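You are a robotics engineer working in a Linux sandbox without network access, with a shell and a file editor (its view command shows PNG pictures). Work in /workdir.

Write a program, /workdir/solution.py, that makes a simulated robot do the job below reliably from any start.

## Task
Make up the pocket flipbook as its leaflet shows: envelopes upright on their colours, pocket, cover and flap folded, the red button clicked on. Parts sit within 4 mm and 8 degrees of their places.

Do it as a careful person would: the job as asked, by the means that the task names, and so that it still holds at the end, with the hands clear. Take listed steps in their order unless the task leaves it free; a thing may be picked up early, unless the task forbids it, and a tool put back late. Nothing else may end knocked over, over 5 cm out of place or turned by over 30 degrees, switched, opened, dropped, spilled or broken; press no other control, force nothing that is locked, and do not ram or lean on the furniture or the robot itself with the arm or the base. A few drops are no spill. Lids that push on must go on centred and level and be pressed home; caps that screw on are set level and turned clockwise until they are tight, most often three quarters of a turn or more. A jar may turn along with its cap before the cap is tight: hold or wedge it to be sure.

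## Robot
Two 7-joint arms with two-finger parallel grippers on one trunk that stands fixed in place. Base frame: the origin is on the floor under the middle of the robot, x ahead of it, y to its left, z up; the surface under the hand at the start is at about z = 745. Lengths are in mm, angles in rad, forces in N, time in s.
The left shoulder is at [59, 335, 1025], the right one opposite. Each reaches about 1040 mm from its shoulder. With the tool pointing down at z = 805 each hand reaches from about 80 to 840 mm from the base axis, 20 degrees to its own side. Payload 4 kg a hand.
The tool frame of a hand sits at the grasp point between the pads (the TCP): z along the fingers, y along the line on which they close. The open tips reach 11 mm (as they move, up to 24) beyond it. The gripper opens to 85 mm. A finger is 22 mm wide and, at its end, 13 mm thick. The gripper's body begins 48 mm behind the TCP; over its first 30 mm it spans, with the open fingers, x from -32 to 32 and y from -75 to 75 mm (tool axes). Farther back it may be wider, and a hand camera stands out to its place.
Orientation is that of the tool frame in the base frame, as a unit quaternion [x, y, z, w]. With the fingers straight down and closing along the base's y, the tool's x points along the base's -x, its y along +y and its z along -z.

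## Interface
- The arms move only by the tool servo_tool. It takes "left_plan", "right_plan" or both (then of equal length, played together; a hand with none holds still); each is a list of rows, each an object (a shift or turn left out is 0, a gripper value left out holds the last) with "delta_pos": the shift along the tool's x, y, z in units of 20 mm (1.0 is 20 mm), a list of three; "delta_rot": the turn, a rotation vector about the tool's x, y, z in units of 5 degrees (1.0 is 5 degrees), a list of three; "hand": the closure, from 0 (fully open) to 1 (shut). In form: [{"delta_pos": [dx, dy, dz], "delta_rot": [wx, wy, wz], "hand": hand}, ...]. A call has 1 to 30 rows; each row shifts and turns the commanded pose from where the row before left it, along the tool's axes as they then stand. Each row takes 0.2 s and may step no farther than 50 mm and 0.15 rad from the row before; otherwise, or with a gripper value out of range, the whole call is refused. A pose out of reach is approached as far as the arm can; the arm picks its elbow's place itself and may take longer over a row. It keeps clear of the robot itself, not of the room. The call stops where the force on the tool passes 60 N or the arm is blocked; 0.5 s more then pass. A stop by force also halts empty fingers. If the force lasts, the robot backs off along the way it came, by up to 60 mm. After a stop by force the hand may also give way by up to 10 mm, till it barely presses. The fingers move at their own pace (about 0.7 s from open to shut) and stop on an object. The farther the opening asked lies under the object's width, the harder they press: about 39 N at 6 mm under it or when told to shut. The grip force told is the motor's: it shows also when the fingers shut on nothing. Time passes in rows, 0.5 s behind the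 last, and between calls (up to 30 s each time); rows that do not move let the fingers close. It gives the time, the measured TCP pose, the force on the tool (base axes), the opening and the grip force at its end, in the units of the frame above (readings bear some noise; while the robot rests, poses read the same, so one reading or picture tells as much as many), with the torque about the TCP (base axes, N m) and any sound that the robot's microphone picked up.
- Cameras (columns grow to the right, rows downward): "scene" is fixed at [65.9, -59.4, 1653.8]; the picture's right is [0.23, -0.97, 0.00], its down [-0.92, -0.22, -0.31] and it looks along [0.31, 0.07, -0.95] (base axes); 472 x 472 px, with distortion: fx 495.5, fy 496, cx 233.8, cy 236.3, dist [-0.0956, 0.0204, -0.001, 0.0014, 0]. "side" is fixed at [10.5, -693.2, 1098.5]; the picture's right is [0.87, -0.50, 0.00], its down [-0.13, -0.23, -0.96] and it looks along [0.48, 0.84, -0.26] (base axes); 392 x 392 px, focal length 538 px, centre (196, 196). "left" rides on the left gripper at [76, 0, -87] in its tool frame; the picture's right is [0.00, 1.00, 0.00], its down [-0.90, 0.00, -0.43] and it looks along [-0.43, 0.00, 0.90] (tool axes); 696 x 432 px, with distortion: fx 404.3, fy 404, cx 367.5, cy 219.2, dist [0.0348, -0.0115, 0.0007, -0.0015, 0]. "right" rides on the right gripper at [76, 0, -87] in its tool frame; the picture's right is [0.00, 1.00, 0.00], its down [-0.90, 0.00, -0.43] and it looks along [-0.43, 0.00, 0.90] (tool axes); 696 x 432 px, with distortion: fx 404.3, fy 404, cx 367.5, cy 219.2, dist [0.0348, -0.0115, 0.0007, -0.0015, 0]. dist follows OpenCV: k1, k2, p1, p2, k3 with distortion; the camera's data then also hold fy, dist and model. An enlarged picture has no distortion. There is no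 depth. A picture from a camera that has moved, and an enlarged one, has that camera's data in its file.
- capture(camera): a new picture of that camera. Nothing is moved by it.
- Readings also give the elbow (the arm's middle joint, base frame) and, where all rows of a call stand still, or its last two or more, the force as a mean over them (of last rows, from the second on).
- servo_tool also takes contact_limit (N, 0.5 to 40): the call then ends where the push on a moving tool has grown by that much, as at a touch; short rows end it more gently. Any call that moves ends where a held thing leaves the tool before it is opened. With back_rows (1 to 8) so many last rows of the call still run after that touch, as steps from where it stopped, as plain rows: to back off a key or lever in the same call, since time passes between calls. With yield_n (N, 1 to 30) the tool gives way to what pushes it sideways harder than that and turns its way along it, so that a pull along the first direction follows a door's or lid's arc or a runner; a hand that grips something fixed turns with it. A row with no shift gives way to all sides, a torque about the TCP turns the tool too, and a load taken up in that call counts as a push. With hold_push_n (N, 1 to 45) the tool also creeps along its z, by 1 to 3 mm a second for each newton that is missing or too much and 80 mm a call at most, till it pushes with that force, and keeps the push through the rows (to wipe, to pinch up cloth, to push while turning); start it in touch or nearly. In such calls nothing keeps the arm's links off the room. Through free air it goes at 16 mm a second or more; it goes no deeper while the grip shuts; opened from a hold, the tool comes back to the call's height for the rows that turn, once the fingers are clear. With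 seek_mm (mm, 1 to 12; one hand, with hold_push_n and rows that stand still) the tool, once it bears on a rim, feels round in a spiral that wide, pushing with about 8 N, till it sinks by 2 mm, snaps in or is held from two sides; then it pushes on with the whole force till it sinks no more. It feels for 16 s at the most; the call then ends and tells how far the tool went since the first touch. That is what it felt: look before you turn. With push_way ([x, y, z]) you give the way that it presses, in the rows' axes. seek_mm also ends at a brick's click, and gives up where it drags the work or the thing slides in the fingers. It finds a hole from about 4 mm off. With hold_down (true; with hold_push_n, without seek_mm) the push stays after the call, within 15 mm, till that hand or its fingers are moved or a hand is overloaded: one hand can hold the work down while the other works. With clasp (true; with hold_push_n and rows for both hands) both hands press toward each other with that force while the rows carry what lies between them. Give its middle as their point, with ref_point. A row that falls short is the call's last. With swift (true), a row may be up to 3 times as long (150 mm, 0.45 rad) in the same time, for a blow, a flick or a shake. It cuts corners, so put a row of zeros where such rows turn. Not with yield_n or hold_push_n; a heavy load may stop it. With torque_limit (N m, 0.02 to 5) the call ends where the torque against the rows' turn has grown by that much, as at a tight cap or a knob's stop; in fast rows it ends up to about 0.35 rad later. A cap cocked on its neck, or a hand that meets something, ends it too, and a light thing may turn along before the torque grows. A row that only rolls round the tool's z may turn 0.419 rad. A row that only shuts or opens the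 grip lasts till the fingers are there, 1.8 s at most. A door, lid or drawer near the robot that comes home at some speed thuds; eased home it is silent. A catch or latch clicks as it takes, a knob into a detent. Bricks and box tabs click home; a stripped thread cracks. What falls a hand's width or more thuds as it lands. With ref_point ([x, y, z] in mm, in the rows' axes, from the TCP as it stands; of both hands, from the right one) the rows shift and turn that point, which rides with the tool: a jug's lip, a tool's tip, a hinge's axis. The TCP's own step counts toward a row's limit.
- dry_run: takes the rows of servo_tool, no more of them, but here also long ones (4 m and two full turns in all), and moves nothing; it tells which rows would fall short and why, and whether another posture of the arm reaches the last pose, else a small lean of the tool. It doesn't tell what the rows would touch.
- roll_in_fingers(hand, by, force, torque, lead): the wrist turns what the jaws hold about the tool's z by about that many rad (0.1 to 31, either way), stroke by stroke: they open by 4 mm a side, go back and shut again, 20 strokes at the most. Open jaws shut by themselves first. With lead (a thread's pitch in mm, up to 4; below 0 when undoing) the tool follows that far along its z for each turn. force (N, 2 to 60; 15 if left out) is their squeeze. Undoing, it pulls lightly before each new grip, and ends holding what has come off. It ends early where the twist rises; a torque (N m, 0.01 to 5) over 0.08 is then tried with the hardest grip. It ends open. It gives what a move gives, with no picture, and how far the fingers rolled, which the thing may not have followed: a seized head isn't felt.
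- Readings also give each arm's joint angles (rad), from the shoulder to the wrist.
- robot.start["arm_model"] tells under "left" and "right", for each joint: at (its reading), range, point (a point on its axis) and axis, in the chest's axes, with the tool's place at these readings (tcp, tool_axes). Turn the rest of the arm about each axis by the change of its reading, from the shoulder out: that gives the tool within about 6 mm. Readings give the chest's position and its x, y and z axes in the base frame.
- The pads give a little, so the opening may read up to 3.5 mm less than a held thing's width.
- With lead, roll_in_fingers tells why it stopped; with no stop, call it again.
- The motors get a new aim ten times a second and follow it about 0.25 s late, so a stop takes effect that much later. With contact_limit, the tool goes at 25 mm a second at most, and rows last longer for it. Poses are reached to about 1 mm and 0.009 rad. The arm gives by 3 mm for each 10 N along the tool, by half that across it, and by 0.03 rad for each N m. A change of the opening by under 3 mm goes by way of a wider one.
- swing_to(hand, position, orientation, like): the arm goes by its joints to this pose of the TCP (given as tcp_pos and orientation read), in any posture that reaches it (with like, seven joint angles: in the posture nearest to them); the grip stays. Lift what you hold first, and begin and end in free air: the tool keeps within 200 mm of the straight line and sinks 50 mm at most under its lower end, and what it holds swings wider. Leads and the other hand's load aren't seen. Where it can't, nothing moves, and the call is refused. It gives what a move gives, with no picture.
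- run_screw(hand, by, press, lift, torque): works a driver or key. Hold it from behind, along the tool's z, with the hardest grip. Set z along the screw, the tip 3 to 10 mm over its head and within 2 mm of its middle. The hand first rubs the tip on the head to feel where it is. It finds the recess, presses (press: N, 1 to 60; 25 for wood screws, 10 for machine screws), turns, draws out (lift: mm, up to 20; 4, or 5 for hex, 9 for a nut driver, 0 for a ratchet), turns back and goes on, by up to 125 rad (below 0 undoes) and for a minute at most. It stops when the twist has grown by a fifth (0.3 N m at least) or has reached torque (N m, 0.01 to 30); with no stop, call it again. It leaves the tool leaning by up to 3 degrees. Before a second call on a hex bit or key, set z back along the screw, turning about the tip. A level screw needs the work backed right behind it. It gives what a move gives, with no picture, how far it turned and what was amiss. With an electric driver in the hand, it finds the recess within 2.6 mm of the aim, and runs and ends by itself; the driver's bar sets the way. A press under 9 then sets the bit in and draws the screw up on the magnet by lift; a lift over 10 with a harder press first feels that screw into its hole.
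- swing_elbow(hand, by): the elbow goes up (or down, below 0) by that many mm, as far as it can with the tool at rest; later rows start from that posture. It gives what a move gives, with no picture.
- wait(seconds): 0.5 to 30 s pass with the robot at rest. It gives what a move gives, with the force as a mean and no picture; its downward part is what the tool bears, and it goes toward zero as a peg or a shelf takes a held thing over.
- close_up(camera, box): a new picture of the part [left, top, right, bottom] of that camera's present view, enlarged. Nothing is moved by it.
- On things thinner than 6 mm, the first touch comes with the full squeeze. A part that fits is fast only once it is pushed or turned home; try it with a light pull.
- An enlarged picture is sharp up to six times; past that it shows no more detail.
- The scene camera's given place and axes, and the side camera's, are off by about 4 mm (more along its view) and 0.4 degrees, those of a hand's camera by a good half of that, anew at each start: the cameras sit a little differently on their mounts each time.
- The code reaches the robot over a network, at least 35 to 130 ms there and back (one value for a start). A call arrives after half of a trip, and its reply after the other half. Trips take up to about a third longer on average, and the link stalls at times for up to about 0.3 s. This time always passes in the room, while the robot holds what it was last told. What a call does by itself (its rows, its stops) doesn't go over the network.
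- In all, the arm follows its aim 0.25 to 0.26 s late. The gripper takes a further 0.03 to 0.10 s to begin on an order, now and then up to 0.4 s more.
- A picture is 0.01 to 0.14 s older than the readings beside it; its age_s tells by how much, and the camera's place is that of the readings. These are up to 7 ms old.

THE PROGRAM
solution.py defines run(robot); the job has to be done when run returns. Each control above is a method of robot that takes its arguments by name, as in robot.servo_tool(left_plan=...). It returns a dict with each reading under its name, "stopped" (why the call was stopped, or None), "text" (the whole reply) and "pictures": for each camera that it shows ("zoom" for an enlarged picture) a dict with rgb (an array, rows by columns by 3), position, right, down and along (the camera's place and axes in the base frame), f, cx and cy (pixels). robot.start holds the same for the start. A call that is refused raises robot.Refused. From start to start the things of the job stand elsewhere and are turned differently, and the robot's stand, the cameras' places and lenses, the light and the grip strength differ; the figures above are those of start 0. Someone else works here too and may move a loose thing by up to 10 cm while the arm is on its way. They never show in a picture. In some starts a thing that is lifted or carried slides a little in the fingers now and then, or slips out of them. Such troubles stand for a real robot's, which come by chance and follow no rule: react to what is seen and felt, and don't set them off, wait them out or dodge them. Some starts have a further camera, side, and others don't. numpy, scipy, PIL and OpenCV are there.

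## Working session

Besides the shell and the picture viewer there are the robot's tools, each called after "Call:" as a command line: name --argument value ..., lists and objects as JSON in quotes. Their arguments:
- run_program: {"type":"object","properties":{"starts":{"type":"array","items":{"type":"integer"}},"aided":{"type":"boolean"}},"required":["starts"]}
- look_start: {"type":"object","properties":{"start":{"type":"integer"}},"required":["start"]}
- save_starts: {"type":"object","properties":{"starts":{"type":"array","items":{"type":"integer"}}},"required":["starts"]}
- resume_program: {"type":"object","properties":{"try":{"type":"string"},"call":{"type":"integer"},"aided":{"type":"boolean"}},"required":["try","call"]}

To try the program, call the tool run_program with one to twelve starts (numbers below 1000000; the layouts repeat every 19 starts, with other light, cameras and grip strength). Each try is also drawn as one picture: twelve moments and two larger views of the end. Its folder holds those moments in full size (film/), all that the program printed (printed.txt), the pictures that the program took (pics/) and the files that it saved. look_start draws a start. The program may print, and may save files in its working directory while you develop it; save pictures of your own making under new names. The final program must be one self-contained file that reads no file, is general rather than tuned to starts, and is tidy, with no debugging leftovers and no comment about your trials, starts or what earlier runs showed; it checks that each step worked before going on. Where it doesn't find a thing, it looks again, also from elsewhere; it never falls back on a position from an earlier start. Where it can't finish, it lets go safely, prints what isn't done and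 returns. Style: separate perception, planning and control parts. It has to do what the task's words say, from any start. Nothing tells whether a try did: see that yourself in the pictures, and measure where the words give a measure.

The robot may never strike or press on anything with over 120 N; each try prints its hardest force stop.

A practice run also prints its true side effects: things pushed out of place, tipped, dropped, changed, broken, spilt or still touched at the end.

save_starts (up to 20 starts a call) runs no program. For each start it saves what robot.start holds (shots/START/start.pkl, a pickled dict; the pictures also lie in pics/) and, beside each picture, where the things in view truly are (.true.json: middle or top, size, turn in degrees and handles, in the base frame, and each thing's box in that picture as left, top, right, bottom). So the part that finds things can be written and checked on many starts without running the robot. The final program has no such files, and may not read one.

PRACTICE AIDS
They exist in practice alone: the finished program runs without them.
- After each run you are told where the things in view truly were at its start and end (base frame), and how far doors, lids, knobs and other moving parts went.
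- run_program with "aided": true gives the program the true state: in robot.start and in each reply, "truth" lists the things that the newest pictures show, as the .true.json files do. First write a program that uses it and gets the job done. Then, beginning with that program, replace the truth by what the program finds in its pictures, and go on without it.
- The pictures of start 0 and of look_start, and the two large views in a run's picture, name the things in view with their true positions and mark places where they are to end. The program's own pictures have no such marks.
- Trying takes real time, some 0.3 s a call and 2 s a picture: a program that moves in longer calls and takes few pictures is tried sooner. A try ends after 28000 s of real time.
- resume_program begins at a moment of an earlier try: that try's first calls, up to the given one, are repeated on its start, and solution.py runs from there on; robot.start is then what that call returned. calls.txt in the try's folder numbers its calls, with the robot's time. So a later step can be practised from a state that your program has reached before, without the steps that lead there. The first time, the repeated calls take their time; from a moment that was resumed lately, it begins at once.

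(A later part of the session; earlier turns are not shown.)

```bash
cd /workdir; cat src/a_geom.py src/b_view.py
```

```text
"""Makes up the pocket flipbook: envelopes, pocket, cover, flap and button.

The parts of this file: geometry and dimensions, perception, planning, control, and the job's steps.
Lengths are in mm, angles in degrees (joints in rad), forces in N.
"""
from contextlib import suppress
from functools import lru_cache, partial
from itertools import product

import cv2
import numpy as np
from scipy.optimize import least_squares
from scipy.spatial import ConvexHull, cKDTree
from scipy.spatial.transform import Rotation

# ======================================================================== geometry and dimensions

U, V, UP = np.eye(3)
TABLE = 745.0

FULL_OPEN = 85.5
PAD = 6.35

ENVELOPE = (62.0, 44.0)
ENVELOPE_THICK = 3.0
SNOWFLAKE = np.array([0.0, 9.0, ENVELOPE_THICK])
REST_TOP = 13.0
CARD_TOP = 1.2
PIN = np.array([19.0, 0.0, 18.7])
PIN_BALL = 0.8
BUTTON_RADIUS, BUTTON_HEIGHT = 8.6, 12.0
BUTTON_PROFILE = [(0, 0), (0, 9.3), (0.8, 10.6), (2.5, 11.5), (5, 12)]
LEAFLET_WIDTH, LEAFLET_HEIGHT, LEAFLET_LEAN = 420.0, 265.0, 32.0


class Failed(Exception):
    """A step could not be done."""


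def turn(axis, degrees):
    axis = np.asarray(axis, float)
    return Rotation.from_rotvec(axis / np.linalg.norm(axis) * np.radians(degrees)).as_matrix()


def heading(degrees):
    a = np.radians(degrees)
    return np.array([np.cos(a), np.sin(a), 0.0])


def wrap(degrees):
    return (degrees + 180.0) % 360.0 - 180.0


def unit(vectors):
    return vectors / np.linalg.norm(vectors, axis=-1, keepdims=True)


class Frame:
    """A level frame on the table: u to the thing's right, v toward its top, z up."""

    def __init__(self, x, y, yaw, height=0.0):
        self.origin = np.array([x, y, TABLE + height], float)
        self.yaw, self.height = float(wrap(yaw)), height
        self.u, self.v = heading(yaw), heading(yaw + 90)
        self.rot = np.column_stack([self.u, self.v, UP])

    def at(self, points):
        return self.origin + np.asarray(points, float) @ self.rot.T

    def local(self, points):
        return (np.asarray(points, float) - self.origin) @ self.rot

    def pose(self, pose):
        """A tool pose (position, axes) given in this frame, in the base frame."""
        return self.at(pose[0]), self.rot @ pose[1]

    def moved(self, u, v, yaw=0.0, height=None):
        return Frame(*self.at([u, v, 0])[:2], self.yaw + yaw, self.height if height is None else height)

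    def offset(self, other):
        """How far another frame lies from this one, and by how much it is turned."""
        return np.linalg.norm((other.origin - self.origin)[:2]), abs(wrap(other.yaw - self.yaw))


class Fold:
    """A panel that hangs on the book's back by a narrow strip, with a score on either side of the strip."""

    def __init__(self, azimuth, hinge, strip, length):
        self.azimuth, self.hinge, self.strip, self.length = azimuth, hinge, strip, length
        self.out = heading(azimuth)

    def along(self, angle):
        """The direction from the hinge to the edge of a panel that is lifted by this angle."""
        return self.out * np.cos(np.radians(angle)) + UP * np.sin(np.radians(angle))

    def point(self, strip_angle, angle, reach, side, face=-0.5):
        """A point `reach` up the panel, `side` along its hinge and `face` off its middle toward the inside."""
        root = self.out * self.hinge + self.strip * self.along(strip_angle) + 0.5 * UP
        return root + reach * self.along(angle) + face * self.along(angle + 90) + side * np.abs(np.cross(UP, self.out))

    def arc(self, start, end, count):
        """The shifts of the panel's edge as it is lifted, in so many steps, from one angle to another."""
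        points = self.length * np.array([self.along(angle) for angle in np.linspace(start, end, count + 1)])
        return points[1:] - points[0]


CIRCLE = np.array([heading(angle) for angle in range(0, 360, 8)])
POCKET = Fold(-90, 60.0, 4.7, 36.0)
COVER = Fold(180, 43.0, 8.7, 83.0)
FLAP = Fold(0, 43.0, 10.8, 36.0)
COLOURS = ("red", "cream", "blue", "green")
LABELS = {**{colour: colour + " envelope" for colour in COLOURS}, "button": "button"}
GRIPPED = {**dict.fromkeys(COLOURS, ENVELOPE[0]), "button": 2 * BUTTON_RADIUS}
HANDS = ("left", "right")


def slot(colour, cover_angle):
    """The middle of a colour's frame in the open book."""
    side = 31.0 if colour in ("red", "blue") else -31.0
    if colour in ("blue", "cream"):
        return np.array([0.0, side, CARD_TOP])
    return COVER.point(0, cover_angle, 41.5, side, CARD_TOP - 0.5)


# ======================================================================== perception

class View:
    """A picture with its camera's place and lens; `correction` shifts and tilts it, in the axes of its `mount`."""

    def __init__(self, picture, mount, correction):
        self.rgb = np.asarray(picture["rgb"], np.float32)
        self.mount = mount
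        shift, spin = self.corrected(correction)
        self.position = np.array(picture["position"], float) + shift
        self.axes = spin @ np.column_stack([picture["right"], picture["down"], picture["along"]])
        self.focal = np.array([picture["f"], picture.get("fy", picture["f"])])
        self.centre = np.array([picture["cx"], picture["cy"]])
        self.dist = picture.get("dist", (0, 0, 0, 0, 0))
        self.size = np.array(self.rgb.shape[1::-1])
        self.free = np.ones(self.rgb.shape[:2], np.float32)

    def corrected(self, correction):
        """A correction as a shift and a turn in the base frame."""
        tilt = self.mount[:, :2] @ np.radians(correction[3:])
        return self.mount @ correction[:3], Rotation.from_rotvec(tilt).as_matrix()

    def project(self, points):
        """Pixels (counted from the picture's corner) of points in the base frame."""
        seen = (points - self.position) @ self.axes
        x, y = (np.clip(seen[..., k] / np.maximum(seen[..., 2], 1.0), -1.3, 1.3) for k in (0, 1))
        k1, k2, p1, p2, k3 = self.dist
        r2 = x * x + y * y
        gain = 1 + r2 * (k1 + r2 * (k2 + r2 * k3))
        return self.centre + self.focal * np.stack([x * gain + 2 * p1 * x * y + p2 * (r2 + 2 * x * x),
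                                                    y * gain + p1 * (r2 + 2 * y * y) + 2 * p2 * x * y], -1)

    def scale(self, points):
        """Pixels per mm at these points."""
        return self.focal[0] / np.maximum((points - self.position) @ self.axes[:, 2], 1.0)

    def hide(self, points, radius):
        """Mark what lies behind small balls at these points as not seen."""
        points = points[(points - self.position) @ self.axes[:, 2] > 30]
        for pixel, scale in zip(self.project(points), self.scale(points)):
            cv2.circle(self.free, (int(pixel[0]), int(pixel[1])), int(radius * scale) + 1, 0, -1)

    def sample(self, points, spacing=0.0):
        """The tones (see `tones`) at a grid of points that far apart, and where they can be seen."""
        grid = (self.project(points) - 0.5).astype(np.float32)
        blur = 0.4 * spacing * self.scale(points.mean((0, 1)))
        image = cv2.GaussianBlur(self.rgb, (0, 0), blur) if blur > 0.5 else self.rgb
        colours, free = (cv2.remap(i, grid, None, cv2.INTER_LINEAR) for i in (image, self.free))
        return tones(colours), free > 0.99


def tones(rgb):
    """Red against green, blue against green, and brightness, all on log scales: shade changes only the last."""
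    red, green, blue = np.moveaxis(np.log(rgb + 10), -1, 0)
    return red - green, blue - green, green


def ramp(value, low, high):
    return np.clip((value - low) / (high - low), 0, 1)


def box(u, v, width, depth):
    return lambda x, y: (np.abs(x - u) <= width / 2) & (np.abs(y - v) <= depth / 2)


def rim(u, v, width, depth, broad):
    """A band of this breadth round a box."""
    inner, outer = box(u, v, width, depth), box(u, v, width + 2 * broad, depth + 2 * broad)
    return lambda x, y: outer(x, y) & ~inner(x, y)


def ring(inner, outer):
    return lambda x, y: (np.hypot(x, y) >= inner) & (np.hypot(x, y) <= outer)


class Overhead:
    """A square of a level plane, redrawn from a view as seen from straight above."""

    def __init__(self, view, middle, height, span, cell):
        self.view, self.height, self.cell = view, height, cell
        ticks = np.arange(-span, span + cell / 2, cell)
        x, y = np.meshgrid(middle[0] + ticks, middle[1] + ticks, indexing="ij")
        self.points = np.stack([x, y, np.full_like(x, TABLE + height)], -1)
        (self.red, self.blue, self.light), self.seen = view.sample(self.points, cell)

    def tint(self, name):
        """How surely each cell shows this colour, from 0 to 1."""
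        red, blue = self.red, self.blue
        if name == "red":
            share = ramp(red, 0.45, 0.7)
        elif name == "blue":
            share = ramp(-red, 0.05, 0.2) * ramp(blue, -0.1, 0.0)
        elif name == "green":
            share = ramp(-red, 0.12, 0.3) * ramp(-blue, 0.02, 0.1)
        elif name == "dark":
            share = ramp(-self.light, -4.3, -3.9) * ramp(blue - red, -0.3, -0.15)
        else:
            wood = self.seen & (np.abs(red - 0.19) < 0.1) & (np.abs(blue + 0.36) < 0.12)
            level = np.median((blue - red)[wood]) if wood.any() else -0.52
            share = ramp(blue - red - level, 0.1, 0.22) * ramp(red, -0.2, -0.1) * ramp(self.light, 4.2, 4.6)
        return (share * self.seen).astype(np.float32)

    def match(self, pattern, size, yaws, allowed=True):
        """The frame in which a pattern of (colour, weight, shape) fits best, and its score: 1 for a perfect fit."""
        ticks = np.arange(-np.ceil(size / self.cell), np.ceil(size / self.cell) + 1) * self.cell
        x, y = np.meshgrid(ticks, ticks, indexing="ij")
        tints = {name: self.tint(name) for name, _, _ in pattern}
        best, best_score = None, -np.inf
        for yaw in yaws:
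            cos, sin, _ = heading(yaw)
            kernels = {name: np.zeros_like(x, np.float32) for name in tints}
            for name, weight, shape in pattern:
                inside = shape(x * cos + y * sin, y * cos - x * sin)
                kernels[name] += weight * inside / inside.sum()
            scores = sum(cv2.filter2D(tints[name], -1, kernels[name], borderType=cv2.BORDER_CONSTANT)
                         for name in tints)
            scores = np.where(allowed, cv2.GaussianBlur(scores, (0, 0), 0.7), -1)
            peak = np.unravel_index(scores.argmax(), scores.shape)
            if scores[peak] > best_score:
                best, best_score = Frame(*self.points[peak][:2], yaw), scores[peak]
        return best, float(best_score)

    def before(self, leaflet):
        """The cells that are not hidden by the leaflet, whose pictures look like the things."""
        if leaflet is None:
            return True
        eye, cells = leaflet.local(self.view.position), leaflet.local(self.points)
        face = heading(LEAFLET_LEAN) @ [V, -UP, U]
        share = (-eye @ face) / np.maximum((cells - eye) @ face, 1e-6)
        hit = eye + share[..., None] * (cells - eye)
        return ~((share < 1) & (np.abs(hit[..., 0]) < LEAFLET_WIDTH / 2 + 10) & (hit[..., 2] < LEAFLET_HEIGHT + 20))


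def book_pattern(bare):
    pattern = []
    for colour in ("red", "blue", "green"):
        u, v, _ = slot(colour, 5)
        pattern += [(colour, 1 / 3, rim(u, v, 51, 34, 6)), (colour, -1 / 3, rim(u, v, 71, 53, 6))]
        if bare:
            pattern.append((colour, -1 / 3, box(u, v, 40, 24)))
    return pattern


def envelope_pattern(colour):
    return [(colour, 1, box(0, 0, 59, 41)), (colour, -1, rim(0, 0, 66, 48, 7))]


BUTTON_PATTERN = [("red", 1, ring(0, 7.5)), ("red", -2, ring(15, 22))]
LEAFLET_PATTERN = [("pale", 1, box(0, 8, 410, 12)), ("pale", -1, box(0, -6, 410, 8)),
                   ("pale", -0.15, box(-230, 5, 20, 10)), ("pale", -0.15, box(230, 5, 20, 10))]
```

```bash
cd /workdir; cat src/b_w_fit.py
```

```text
def paleness(red, blue, light):
    return blue - np.abs(red) + 0.2 * light


EDGE_TONES = {"red": lambda red, blue, light: red, "blue": lambda red, blue, light: blue - red,
              "green": lambda red, blue, light: -red, "cream": paleness}


def edges(corners):
    """Points along the sides of a polygon that runs anticlockwise, and the level directions out of it."""
    points, outward = [], []
    for start, end in zip(corners, np.roll(corners, -1, 0)):
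        share = np.linspace(0.08, 0.92, int(np.linalg.norm(end - start) / 3))[:, None]
        points.append(start + share * (end - start))
        outward.append(np.tile(unit(np.cross(end - start, UP)), (len(share), 1)))
    return np.vstack(points), np.vstack(outward)


def corners(width, depth):
    return np.array([[-1, -1, 0], [1, -1, 0], [1, 1, 0], [-1, 1, 0]]) * [width / 2, depth / 2, 0]


def silhouette(frame, outline, profile, eye):
    """The outline of a low solid as an eye sees it. Its profile lists (inset, height) from the foot up."""
    points, outward = frame.at(outline[0]), outline[1] @ frame.rot.T
    slant = np.sum((points - eye) * outward, 1) / (eye[2] - frame.origin[2])
    inset, height = np.array(profile, float).T
    edge = (slant[:, None] * height - inset).argmax(1)
    return points - inset[edge, None] * outward + height[edge, None] * UP, outward


def trace(view, points, outward, tone, reach):
    """Where, within `reach` of each point, the tone falls most steeply going outward; and if that is to be trusted."""
    steps = np.arange(-reach - 1, reach + 1.01, 0.2)
    along = np.cross(UP, outward)
    lines = points[:, None] + steps[:, None] * outward[:, None]
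    samples = [view.sample(lines + shift * along[:, None]) for shift in (-1, 0, 1)]
    level = np.mean([tone(*values) for values, _ in samples], 0).astype(np.float32)
    fall = -np.gradient(cv2.GaussianBlur(level, (9, 1), 1.6), 0.2, axis=1)
    peak = 5 + fall[:, 5:-5].argmax(1)
    before, top, after = (fall[np.arange(len(peak)), peak + k] for k in (-1, 0, 1))
    found = steps[peak] + 0.1 * np.clip((after - before) / np.maximum(2 * top - before - after, 1e-6), -1, 1)
    seen = np.all([free for _, free in samples], (0, 2))
    return points + found[:, None] * outward, seen, seen & (top > 0.03)


def fit_outline(views, shape, tone, guess, spread):
    """Fit shape(values, view) -> (points, outward) to the edges in the views.

    `spread` tells how far each value may lie from its guess. Gives the values and the share of the outline that fits.
    """
    guess = values = np.array(guess, float)
    for reach in (5.0, 2.5, 1.2):
        targets, normals, seen = [], [], 0
        for view in views:
            points, outward = shape(values, view)
            found, visible, good = trace(view, points, outward, tone, reach)
            along = np.cross(UP, outward[good])
            pixels = view.project(found[good])
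            across = unit(view.project(found[good] + along) - pixels)[:, ::-1] * [1, -1]
            targets.append((view, good, pixels, across / view.scale(found[good])[:, None]))
            normals.append(outward[good, :2])
            seen += max(visible.sum(), 0.4 * len(points))

        def misfit(trial):
            return np.concatenate([np.sum((view.project(shape(trial, view)[0][good]) - pixels) * across, 1)
                                   for view, good, pixels, across in targets])

        values = least_squares(lambda trial: np.r_[misfit(trial), 0.3 * (trial - guess) / spread], values,
                               loss="soft_l1" if reach > 4 else "cauchy", f_scale=0.3, max_nfev=25).x
    fitting = np.vstack(normals)[np.abs(misfit(values)) < 0.6]
    pinned = np.linalg.eigvalsh(fitting.T @ fitting)[0] > 5
    return values, pinned * len(fitting) / seen


BACK_OUTLINE = edges(corners(2 * COVER.hinge, 2 * POCKET.hinge))
COVER_OUTLINE = edges(corners(COVER.length, 2 * POCKET.hinge))
ENVELOPE_OUTLINE = edges(corners(*ENVELOPE))


def open_book_shape(values, view):
    """The white back and cover of the open book at (x, y, yaw, cover's angle) and, if given, a camera's error."""
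    book, angle = Frame(*values[:3]), values[3]
    reach, side, _ = ([COVER.length / 2, 0, 0] + COVER_OUTLINE[0] * [-1, 1, 1]).T
    cover = COVER.point(0, angle, reach[:, None], side[:, None], 0.5)
    points = book.at(np.vstack([BACK_OUTLINE[0] + UP, cover]))
    if len(values) > 4:
        shift, spin = view.corrected(values[4:])
        points = view.position + (points - view.position - shift) @ spin
    return points, np.vstack([BACK_OUTLINE[1], COVER_OUTLINE[1]]) @ book.rot.T


def envelope_shape(values, view):
    return silhouette(Frame(*values), ENVELOPE_OUTLINE, [(0, 0), (0, ENVELOPE_THICK)], view.position)


def button_shape(values, view):
    frame = Frame(values[0], values[1], 0, values[2])
    return silhouette(frame, (BUTTON_RADIUS * CIRCLE, CIRCLE), BUTTON_PROFILE, view.position)


def find_snowflake(view, colour, middle, reach):
    """The middle of the snowflake on an envelope's top near a point, or None."""
    over = Overhead(view, middle, middle[2] - TABLE, reach + 16, 0.4)
    level = (over.red if colour in ("blue", "green") else -over.red).astype(np.float32)
    level = cv2.GaussianBlur(level, (0, 0), 0.8)
    strokes = cv2.morphologyEx(level, cv2.MORPH_TOPHAT, cv2.getStructuringElement(cv2.MORPH_ELLIPSE, (13, 13)))
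    strokes = ramp(strokes, 0.02, 0.07 if colour == "cream" else 0.14) * over.seen
    x, y = np.meshgrid(*[np.arange(-32, 33) * over.cell] * 2)
    flake, around = ring(3, 8.3)(x, y), ring(9.3, 12)(x, y)
    scores = cv2.filter2D(strokes.astype(np.float32), -1, flake / flake.sum() - around / around.sum())
    scores[np.linalg.norm(over.points - middle, axis=-1) > reach] = -1
    peak = np.unravel_index(scores.argmax(), scores.shape)
    return over.points[peak] if scores[peak] > 0.1 else None


def find_pin(view, near, reach):
    """The tip of the brass pin near a point, or None. The view has to slant, so that the tip stands out."""
    over = Overhead(view, near, PIN[2] - PIN_BALL, reach + 18, 0.15)
    brass = (cv2.GaussianBlur(over.blue, (0, 0), 1.0) < -0.58) & (over.red < 0.7) & over.seen
    brass = cv2.morphologyEx(brass.astype(np.uint8), cv2.MORPH_CLOSE, np.ones((7, 7)))
    count, labels, stats, _ = cv2.connectedComponentsWithStats(cv2.morphologyEx(brass, cv2.MORPH_OPEN, np.ones((3, 3))))
    sight = unit(near - view.position)
    away = unit(sight * [1, 1, 0])
    tips = []
    for label in range(1, count):
        if 25 < stats[label, cv2.CC_STAT_AREA] * over.cell ** 2 < 300:
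            points = over.points[labels == label]
            ahead = points @ away
            tip = points[ahead > ahead.max() - 1.2].mean(0)
            tips.append(tip + away * (ahead.max() - tip @ away + PIN_BALL / sight[2]))
    tips = [tip for tip in tips if np.linalg.norm((tip - near)[:2]) < reach]
    return min(tips, key=lambda tip: np.linalg.norm(tip - near), default=None)


def spot_book(view, near, span, bare=False):
    """The open book, roughly, by its coloured frames; or None."""
    yaws = range(-165, -14, 5)
    book, score = Overhead(view, near, 4, span, 3).match(book_pattern(bare), 150, yaws)
    return book if score > 0.3 else None


def spot_leaflet(view, book):
    """The middle of the leaflet's foot behind the book, or None."""
    over = Overhead(view, book.at([0, 170, 0]), 0, 420, 3)
    u, v, _ = np.moveaxis(book.local(over.points), -1, 0)
    leaflet, score = over.match(LEAFLET_PATTERN, 245, book.yaw + np.arange(-46, 47, 2),
                                (np.abs(u) < 260) & (v > 55) & (v < 320))
    return leaflet if score > 0.4 else None


def spot(name, view, near, span, leaflet):
    """An envelope or the button, roughly; or None."""
    if name == "button":
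        over = Overhead(view, near, BUTTON_HEIGHT / 2, span, 2)
        frame, score = over.match(BUTTON_PATTERN, 22, [0], over.before(leaflet))
    else:
        over = Overhead(view, near, REST_TOP, span, 2.5)
        frame, score = over.match(envelope_pattern(name), 55, range(-180, 0, 6), over.before(leaflet))
    return frame if score > (0.5 if name == "button" else 0.6) else None


def measure_book(view, guess, cover_angles=(5,)):
    """The open book and its cover's angle from its white outline, or None."""
    fits = [fit_outline([view], open_book_shape, paleness, [*guess.origin[:2], guess.yaw, angle], [10, 10, 5, 4])
            for angle in cover_angles]
    values, share = max(fits, key=lambda fit: fit[1])
    return (Frame(*values[:3]), values[3]) if share > 0.6 else None


def measure_camera(views, guess):
    """The book and a hand camera's correction, from views of the book with the hand turned differently; or None."""
    values, share = fit_outline(views, open_book_shape, paleness, [*guess.origin[:2], guess.yaw, 6] + [0] * 5,
                                [20, 20, 10, 3, 4, 4, 4, 0.3, 0.3])
    return (Frame(*values[:3]), values[4:]) if share > 0.8 and np.abs(values[4:]).max() < 10 else None


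def along_sight(view, frame, height):
    """A frame moved along the line of sight to the height at which the thing is known to lie."""
    sight = frame.origin - view.position
    return Frame(*(frame.origin + sight * (height - frame.height) / sight[2])[:2], frame.yaw, height)


def measure_envelope(view, colour, guess, book):
    """An envelope's underside, with v toward its snowflake; or None."""
    values, share = fit_outline([view], envelope_shape, EDGE_TONES[colour],
                                [*guess.origin[:2], guess.yaw, REST_TOP - ENVELOPE_THICK], [20, 20, 10, 10])
    if share < 0.55 or not -12 < values[3] < REST_TOP + 8:
        return None
    frame = Frame(*values)
    u, v, _ = book.local(frame.origin)
    on_book = -135 < u < 85 and abs(v) < 60
    frame = along_sight(view, frame, 3.0 if on_book else REST_TOP if frame.height > 5 else 0.0)
    for candidate in (frame, frame.moved(0, 0, 180)):
        if find_snowflake(view, colour, candidate.at(SNOWFLAKE), 3) is not None:
            return candidate
    return None


def measure_button(view, guess, held=False):
    """The middle of the button's foot, or None. A held button's height is taken as known."""
    values, share = fit_outline([view], button_shape, EDGE_TONES["red"], [*guess.origin[:2], guess.height],
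                                [20, 20, 0.01 if held else 6])
    if share < (0.5 if held else 0.65) or abs(values[2] - guess.height) > 30:
        return None
    return along_sight(view, Frame(*values[:2], 0, values[2]), guess.height)


class Eyes:
    """Takes pictures, with the cameras' errors taken out and the hands masked."""

    def __init__(self, robot, arms):
        self.robot, self.arms = robot, arms
        self.corrections = {camera: np.zeros(5) for camera in (*arms, "scene")}

    def view(self, camera, around=None, radius=30):
        """A new view; enlarged round a point, if one is given."""
        view = self.wrap(camera, self.robot.capture(camera=camera)["pictures"][camera])
        if around is not None:
            pixel, half = view.project(around), radius * view.scale(around) * np.array([1.4, 1])
            part = np.clip([pixel - half, pixel + half], 0, view.size).astype(int)
            if np.all(part[1] - part[0] > 20):
                view = self.wrap(camera, self.robot.close_up(camera=camera, box=part.ravel().tolist())["pictures"]["zoom"])
        return view

    def wrap(self, camera, picture):
        if camera not in self.arms:
            return View(picture, np.eye(3), self.corrections[camera])
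        view = View(picture, self.arms[camera].rot, self.corrections[camera])
        for arm in self.arms.values():
            view.hide(skin((arm.pos, arm.rot), arm.width), 2.5)
        return view
```

```bash
cd /workdir; cat src/c_kin.py src/d_hand.py src/e_ctl.py
```

```text
# ======================================================================== planning

def tool(roll=0.0, lean=0.0, toward=0.0):
    """Tool axes. Roll 0 closes along u with the camera toward -v; the wrist leans toward an azimuth."""
    return turn(heading(toward + 90), lean) @ turn(UP, 90 + roll) @ np.diag([-1.0, 1.0, -1.0])


def tip_reach(width):
    """How far the fingertips stand out beyond the TCP at this opening."""
    return float(np.interp(width, [0, 20, 43, 60, 73, 85], [24, 24, 22.1, 19, 15.3, 10.8]))


def tips_at(point, axes, width=0.0):
    """The pose that has the middle between the fingertips at a point."""
    return np.asarray(point, float) - axes[:, 2] * tip_reach(width), axes


def lowest_tip(axes):
    """From the TCP to the lowest spot of the shut fingertips."""
    corners = np.array([[x, y, tip_reach(0)] for x in (-8, 8) for y in (-PAD, PAD)]) @ axes.T
    return corners[corners[:, 2] < corners[:, 2].min() + 0.3].mean(0)


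def pressing(point, axes):
    """The pose in which the shut fingers bear on a point from above."""
    return np.asarray(point, float) - lowest_tip(axes), axes


def raised(pose, by):
    return pose[0] + by * UP, pose[1]


def backed(pose, by):
    """A pose drawn back along the fingers."""
    return pose[0] - by * pose[1][:, 2], pose[1]




class Kinematics:
    """One arm's joints: exact forward model, and postures from its ideal shoulder-elbow-wrist form."""

    def __init__(self, model, chest):
        self.at = np.array(model["at"])
        self.range = np.array(model["range"])
        self.points = np.array(model["point"]) + chest
        self.axes = np.array(model["axis"])
        self.axes /= np.linalg.norm(self.axes, axis=1)[:, None]
        self.tcp = np.array(model["tcp"]) + chest
        self.rot = Rotation.from_matrix(np.array(model["tool_axes"]).T).as_matrix()
        tcp, self.rot_zero, points, axes = self.forward(np.zeros(7))
        self.signs = np.sign([axes[i][1 if i % 2 else 2] for i in range(7)])
        self.shoulder = np.array([points[0][0], points[0][1], points[1][2]])
        self.upper, self.fore, self.hand = np.diff([points[1][2], points[3][2], points[5][2], tcp[2]])
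        self.outward = np.sign(self.shoulder[1])

    def forward(self, joints):
        rot, shift, points, axes = np.eye(3), np.zeros(3), [], []
        turns = Rotation.from_rotvec(self.axes * (joints - self.at)[:, None]).as_matrix()
        for axis, point, step in zip(self.axes, self.points, turns):
            points.append(rot @ point + shift)
            axes.append(rot @ axis)
            shift = shift + rot @ (point - step @ point)
            rot = rot @ step
        return rot @ self.tcp + shift, rot @ self.rot, np.array(points), np.array(axes)

    def posture(self, pos, rot, swivel):
        """Joint angles with the elbow swung outward from the top by `swivel` degrees, or None."""
        wrist = pos - self.hand * rot[:, 2]
        span = np.linalg.norm(wrist - self.shoulder)
        bend = (span ** 2 - self.upper ** 2 - self.fore ** 2) / (2 * self.upper * self.fore)
        if abs(bend) >= 1:
            return None
        line = (wrist - self.shoulder) / span
        top = UP - line * line[2]
        top /= np.linalg.norm(top)
        angle = np.radians(swivel)
        out = np.cos(angle) * top + np.sin(angle) * self.outward * cross(top, line)
        along = (span ** 2 + self.upper ** 2 - self.fore ** 2) / (2 * span)
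        elbow = self.shoulder + along * line + np.sqrt(self.upper ** 2 - along ** 2) * out
        upper, fore = (elbow - self.shoulder) / self.upper, (wrist - elbow) / self.fore
        hinge = cross(upper, fore)
        hinge /= np.linalg.norm(hinge)
        first = zyz(np.column_stack([cross(hinge, upper), hinge, upper]))
        last = zyz(np.array([cross(hinge, fore), hinge, fore]) @ rot @ self.rot_zero.T)
        return np.array([*first, np.arccos(bend), *last]) * self.signs

    def refined(self, joints, pose):
        """The posture near `joints` that reaches the pose with the exact model."""
        for _ in range(2):
            tcp, rot, points, axes = self.forward(joints)
            rates = np.vstack([np.cross(axes, tcp - points).T, self.hand * axes.T])
            error = np.r_[pose[0] - tcp, self.hand * Rotation.from_matrix(pose[1] @ rot.T).as_rotvec()]
            joints = joints + np.linalg.lstsq(rates, error, rcond=0.01)[0]
        return joints

    def ease(self, joints):
        """The least distance (rad) of a posture from a joint's stop or from a singular joint."""
        if joints is None:
            return -1.0
        room = np.minimum(joints - self.range[:, 0], self.range[:, 1] - joints)
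        room[3] = min(3 * (self.range[3, 1] - joints[3]), joints[3] - 0.2)
        return float(min(room.min(), abs(joints[1]) - 0.05, abs(joints[5]) - 0.1))

    def ease_along(self, poses, swivel):
        """The least ease of poses that follow each other, below 0 if a joint would have to pass its stop."""
        postures = [self.posture(*pose, swivel) for pose in poses]
        ease = min(map(self.ease, postures))
        return -0.5 if ease > 0 and np.ptp(postures, axis=0).max() > np.pi else ease

    def best_swivel(self, poses, swivels=range(-20, 81, 10)):
        """The elbow's swivel that suits all these poses best, and their least ease with it."""
        eases = {swivel: self.ease_along(poses, swivel) for swivel in swivels}
        best = max(eases, key=lambda swivel: min(eases[swivel], 0.6) - 0.002 * abs(swivel - 30))
        return best, eases[best]

    def strain(self, poses):
        """A cost, in the units of mm of clearance, that grows as the poses come near the arm's limits."""
        return 100 * max(0.0, 0.3 - self.best_swivel(poses, (-20, 10, 40, 70))[1])

    def forearm(self, joints):
        """Points on the skin of the forearm."""
        _, _, points, axes = self.forward(joints)
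        ring = 55 * CIRCLE[::4, :2] @ np.array([axes[3], cross(axes[3], axes[4])])
        return (np.linspace(points[3], points[5], 10)[:, None] + ring).reshape(-1, 3)

    def body(self, joints, width):
        return np.vstack([skin(self.forward(joints)[:2], width), self.forearm(joints)])


def cross(a, b):
    """np.cross for two single vectors, and much quicker."""
    return np.array([a[1] * b[2] - a[2] * b[1], a[2] * b[0] - a[0] * b[2], a[0] * b[1] - a[1] * b[0]])


def zyz(m):
    return np.arctan2(m[1, 2], m[0, 2]), np.arccos(np.clip(m[2, 2], -1, 1)), np.arctan2(m[2, 1], -m[2, 0])


def box_points(x, y, z, gap):
    grids = [np.linspace(a, b, int(abs(b - a) / gap) + 2) for a, b in (x, y, z)]
    points = np.stack(np.meshgrid(*grids, indexing="ij"), -1)
    shell = np.ones(points.shape[:3], bool)
    shell[1:-1, 1:-1, 1:-1] = False
    return points[shell]


def tube_points(radius, z, gap):
    angles = np.linspace(0, 2 * np.pi, int(2 * np.pi * radius / gap))
    return np.array([[radius * np.cos(a), radius * np.sin(a), k]
                     for a in angles for k in np.linspace(*z, int(abs(z[1] - z[0]) / gap) + 2)])


@lru_cache(None)
def hand_points(width):
    """Points on the skin of the gripper, its camera and the wrist, in the tool's axes."""
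    tip, half = tip_reach(width), width / 2
    finger = np.vstack([
        box_points((-11, 11), (half, half + PAD), (tip - 38, tip), 4),
        box_points((-11, 11), (half + PAD, half + 13), (tip - 38, tip - 6.5), 4),
        box_points((-14.5, 14.5), (half, min(half + 33, 75)), (tip - 61, tip - 33), 7),
        box_points((-19, 19), (0, half / 2 + 17), (-70, tip - 58), 8),
        box_points((-14, 14), (58, 75), (-70, -33), 7),
        box_points((-14, 14), (40, 70), (-95, -70), 8)])
    return np.vstack([
        finger, finger * [1, -1, 1], box_points((-19, 19), (-42, 42), (-100, -50), 10),
        tube_points(38, (-165, -98), 12), tube_points(42, (-260, -165), 14), tube_points(50, (-360, -260), 16),
        box_points((-55, -30), (-18, 18), (-122, -80), 10), box_points((65, 100), (-16, 16), (-118, -82), 9),
        box_points((35, 70), (-6, 6), (-125, -103), 10), box_points((35, 80), (-50, 50), (-163, -135), 12)])


def skin(pose, width):
    return pose[0] + hand_points(round(width)) @ pose[1].T


# ======================================================================== control

def closure(width):
    return float(np.clip(1 - width / FULL_OPEN, 0, 1))


class Arm:
    """One arm: keeps the pose that was commanded and turns waypoints into rows."""

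    def __init__(self, robot, name, readings):
        self.robot, self.name, self.readings = robot, name, readings
        self.model = Kinematics(robot.start["arm_model"][name], np.array(readings["chest position"]))
        self.clicked = False
        self.sync()

    @property
    def pos(self):
        return np.array(self.readings[self.name + "_tcp_pos"], float)

    @property
    def rot(self):
        return Rotation.from_quat(self.readings[self.name + "_orientation"]).as_matrix()

    @property
    def force(self):
        return np.array(self.readings[self.name + "_ft_force"], float)

    @property
    def width(self):
        return float(self.readings[self.name + "_gripper_width"])

    @property
    def squeeze(self):
        return float(self.readings[self.name + "_finger_force"])

    @property
    def joints(self):
        return np.array(self.readings[self.name + "_joint angles"], float)

    @property
    def tip(self):
        """Where the shut fingers are lowest."""
        return self.pos + lowest_tip(self.aim_rot)

    def holds(self, width):
        return abs(self.width - width) < 3 and self.squeeze > 5

    def sync(self):
        self.aim, self.aim_rot = self.pos, self.rot

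    def rows(self, way, step, turn_step):
        pos, rot, rows = self.aim, self.aim_rot, []
        for goal, goal_rot in way:
            spin = Rotation.from_matrix(rot.T @ goal_rot).as_rotvec()
            count = max(1, int(np.ceil(max(np.linalg.norm(goal - pos) / step, np.linalg.norm(spin) / turn_step))))
            for _ in range(count):
                rows.append({"delta_pos": (rot.T @ (goal - pos) / count / 20).tolist(),
                             "delta_rot": (np.degrees(spin / count) / 5).tolist()})
                rot = rot @ Rotation.from_rotvec(spin / count).as_matrix()
            pos = goal
        return rows

    def play(self, rows, **limits):
        """Run rows; True if they were stopped before their end."""
        for first in range(0, len(rows), 30):
            reply = self.robot.servo_tool(**{self.name + "_plan": rows[first:first + 30]}, **limits)
            self.readings.update(reply)
            self.clicked |= any(sound in reply["text"].partition("heard:")[2] for sound in ("snap", "click"))
            if reply["stopped"] or self.name + " hand out of reach" in reply["text"]:
                self.sync()
                return True
        return False

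    def follow(self, way, step=40.0, turn_step=0.12, width=None, rest=0, **limits):
        rows = self.rows(way, step, turn_step) + [{} for _ in range(rest)]
        if width is not None:
            rows[0]["hand"] = closure(width)
        self.aim, self.aim_rot = way[-1]
        return self.play(rows, **limits)

    def go(self, pose, **options):
        return self.follow([pose], **options)

    def shift(self, by, **options):
        return self.go((self.aim + by, self.aim_rot), **options)

    def settle(self, pose, within=0.6, **options):
        """Go to a pose in free air, and take out the error with which it was reached."""
        self.go(pose, **options)
        for _ in range(3):
            error = pose[0] - self.pos
            if np.linalg.norm(error) < within:
                break
            self.shift(0.7 * error)

    def touch(self, by, limit, step=2.0):
        """Move in a line until something is felt; True if it was."""
        start, rot, line = self.aim, self.aim_rot, unit(by)
        felt = self.shift(by, step=step, contact_limit=limit)
        if felt:
            self.aim, self.aim_rot = start + line * ((self.pos - start) @ line), rot
        return felt

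    def press(self, force, way=-UP, along=(), turned=0.0, step=3.0, lead=3, stay=False):
        """Push with a force while moving through the shifts `along`; with `stay` the push lasts after the call."""
        start, rot = self.aim, self.aim_rot
        end, end_rot = start + (along[-1] if len(along) else 0), turn(UP, turned) @ rot
        rows = [{} for _ in range(lead)] + self.rows([(start + by, end_rot) for by in along], step, 0.035)
        self.play(rows, hold_push_n=force, push_way=(rot.T @ way).tolist(), **({"hold_down": True} if stay else {}))
        give = 0.15 + 0.15 * (rot[:, 2] @ way) ** 2
        self.aim, self.aim_rot = end + way * ((self.pos - end) @ way - give * (self.force @ way)), end_rot

    def hold(self, force, depth=16.0):
        """Feel for the work below, and keep bearing down on it."""
        self.touch(-depth * UP, 3)
        self.press(force, stay=True)

    def grip(self, width):
        self.play([{"hand": closure(width)}, {}])

    def swing(self, pose, joints):
        """Go to a pose by the joints; True if it was reached."""
        self.readings.update(self.robot.swing_to(
            hand=self.name, position=pose[0].tolist(), orientation=Rotation.from_matrix(pose[1]).as_quat().tolist(),
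            like=joints.tolist()))
        reached = np.linalg.norm(self.pos - pose[0]) < 10
        self.aim, self.aim_rot = pose if reached else (self.pos, self.rot)
        return reached


class Body:
    """Both arms, moved through the air clear of each other and of the room."""

    def __init__(self, robot, room):
        readings = dict(robot.start)
        self.robot = robot
        self.arms = {hand: Arm(robot, hand, readings) for hand in HANDS}
        self.planner = Planner({hand: arm.model for hand, arm in self.arms.items()}, room)

    def beside(self, arm):
        """The space that the other arm takes up."""
        other = self.arms["right" if arm.name == "left" else "left"]
        return cKDTree(other.model.body(other.joints, other.width))

    def rise(self, arm, height=50.0):
        """Draw the fingers back along their line till they are this high."""
        missing = TABLE + height - skin((arm.pos, arm.rot), arm.width)[:, 2].min()
        if missing > 3:
            arm.go(backed((arm.pos, arm.aim_rot), missing / max(0.5, -arm.aim_rot[2, 2])), step=15)

    def travel(self, arm, poses, width=None):
        """Go to the first of the poses, in a posture that suits them all."""
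        self.rise(arm)
        if width is not None and abs(width - arm.width) > 1.5:
            arm.grip(width)
        for _ in range(3):
            joints = arm.joints
            for way in self.planner.routes(arm.name, joints, arm.width, poses, self.beside(arm)):
                try:
                    if all(arm.swing(pose, posture) for pose, posture in way):
                        return
                except self.robot.Refused:
                    pass
                if np.abs(arm.joints - joints).max() > 0.02:
                    break
        raise Failed(f"the {arm.name} arm found no free way")

    def approach(self, arm, pose, width, then=(), above=8.0):
        """Travel to a pose, and come down along the fingers to just above it."""
        self.travel(arm, [backed(raised(pose, above), 70), pose, *then], width)
        arm.go(raised(pose, above), step=20)

    def park(self, arm):
        pose = parked(arm.model)
        if np.linalg.norm(arm.pos - pose[0]) > 20:
            self.travel(arm, [pose])

    def make_way(self, hand, free=HANDS):
        """The arm of this hand, with the other one parked if it is free."""
        for other in set(free) - {hand}:
            self.park(self.arms[other])
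        return self.arms[hand]
```

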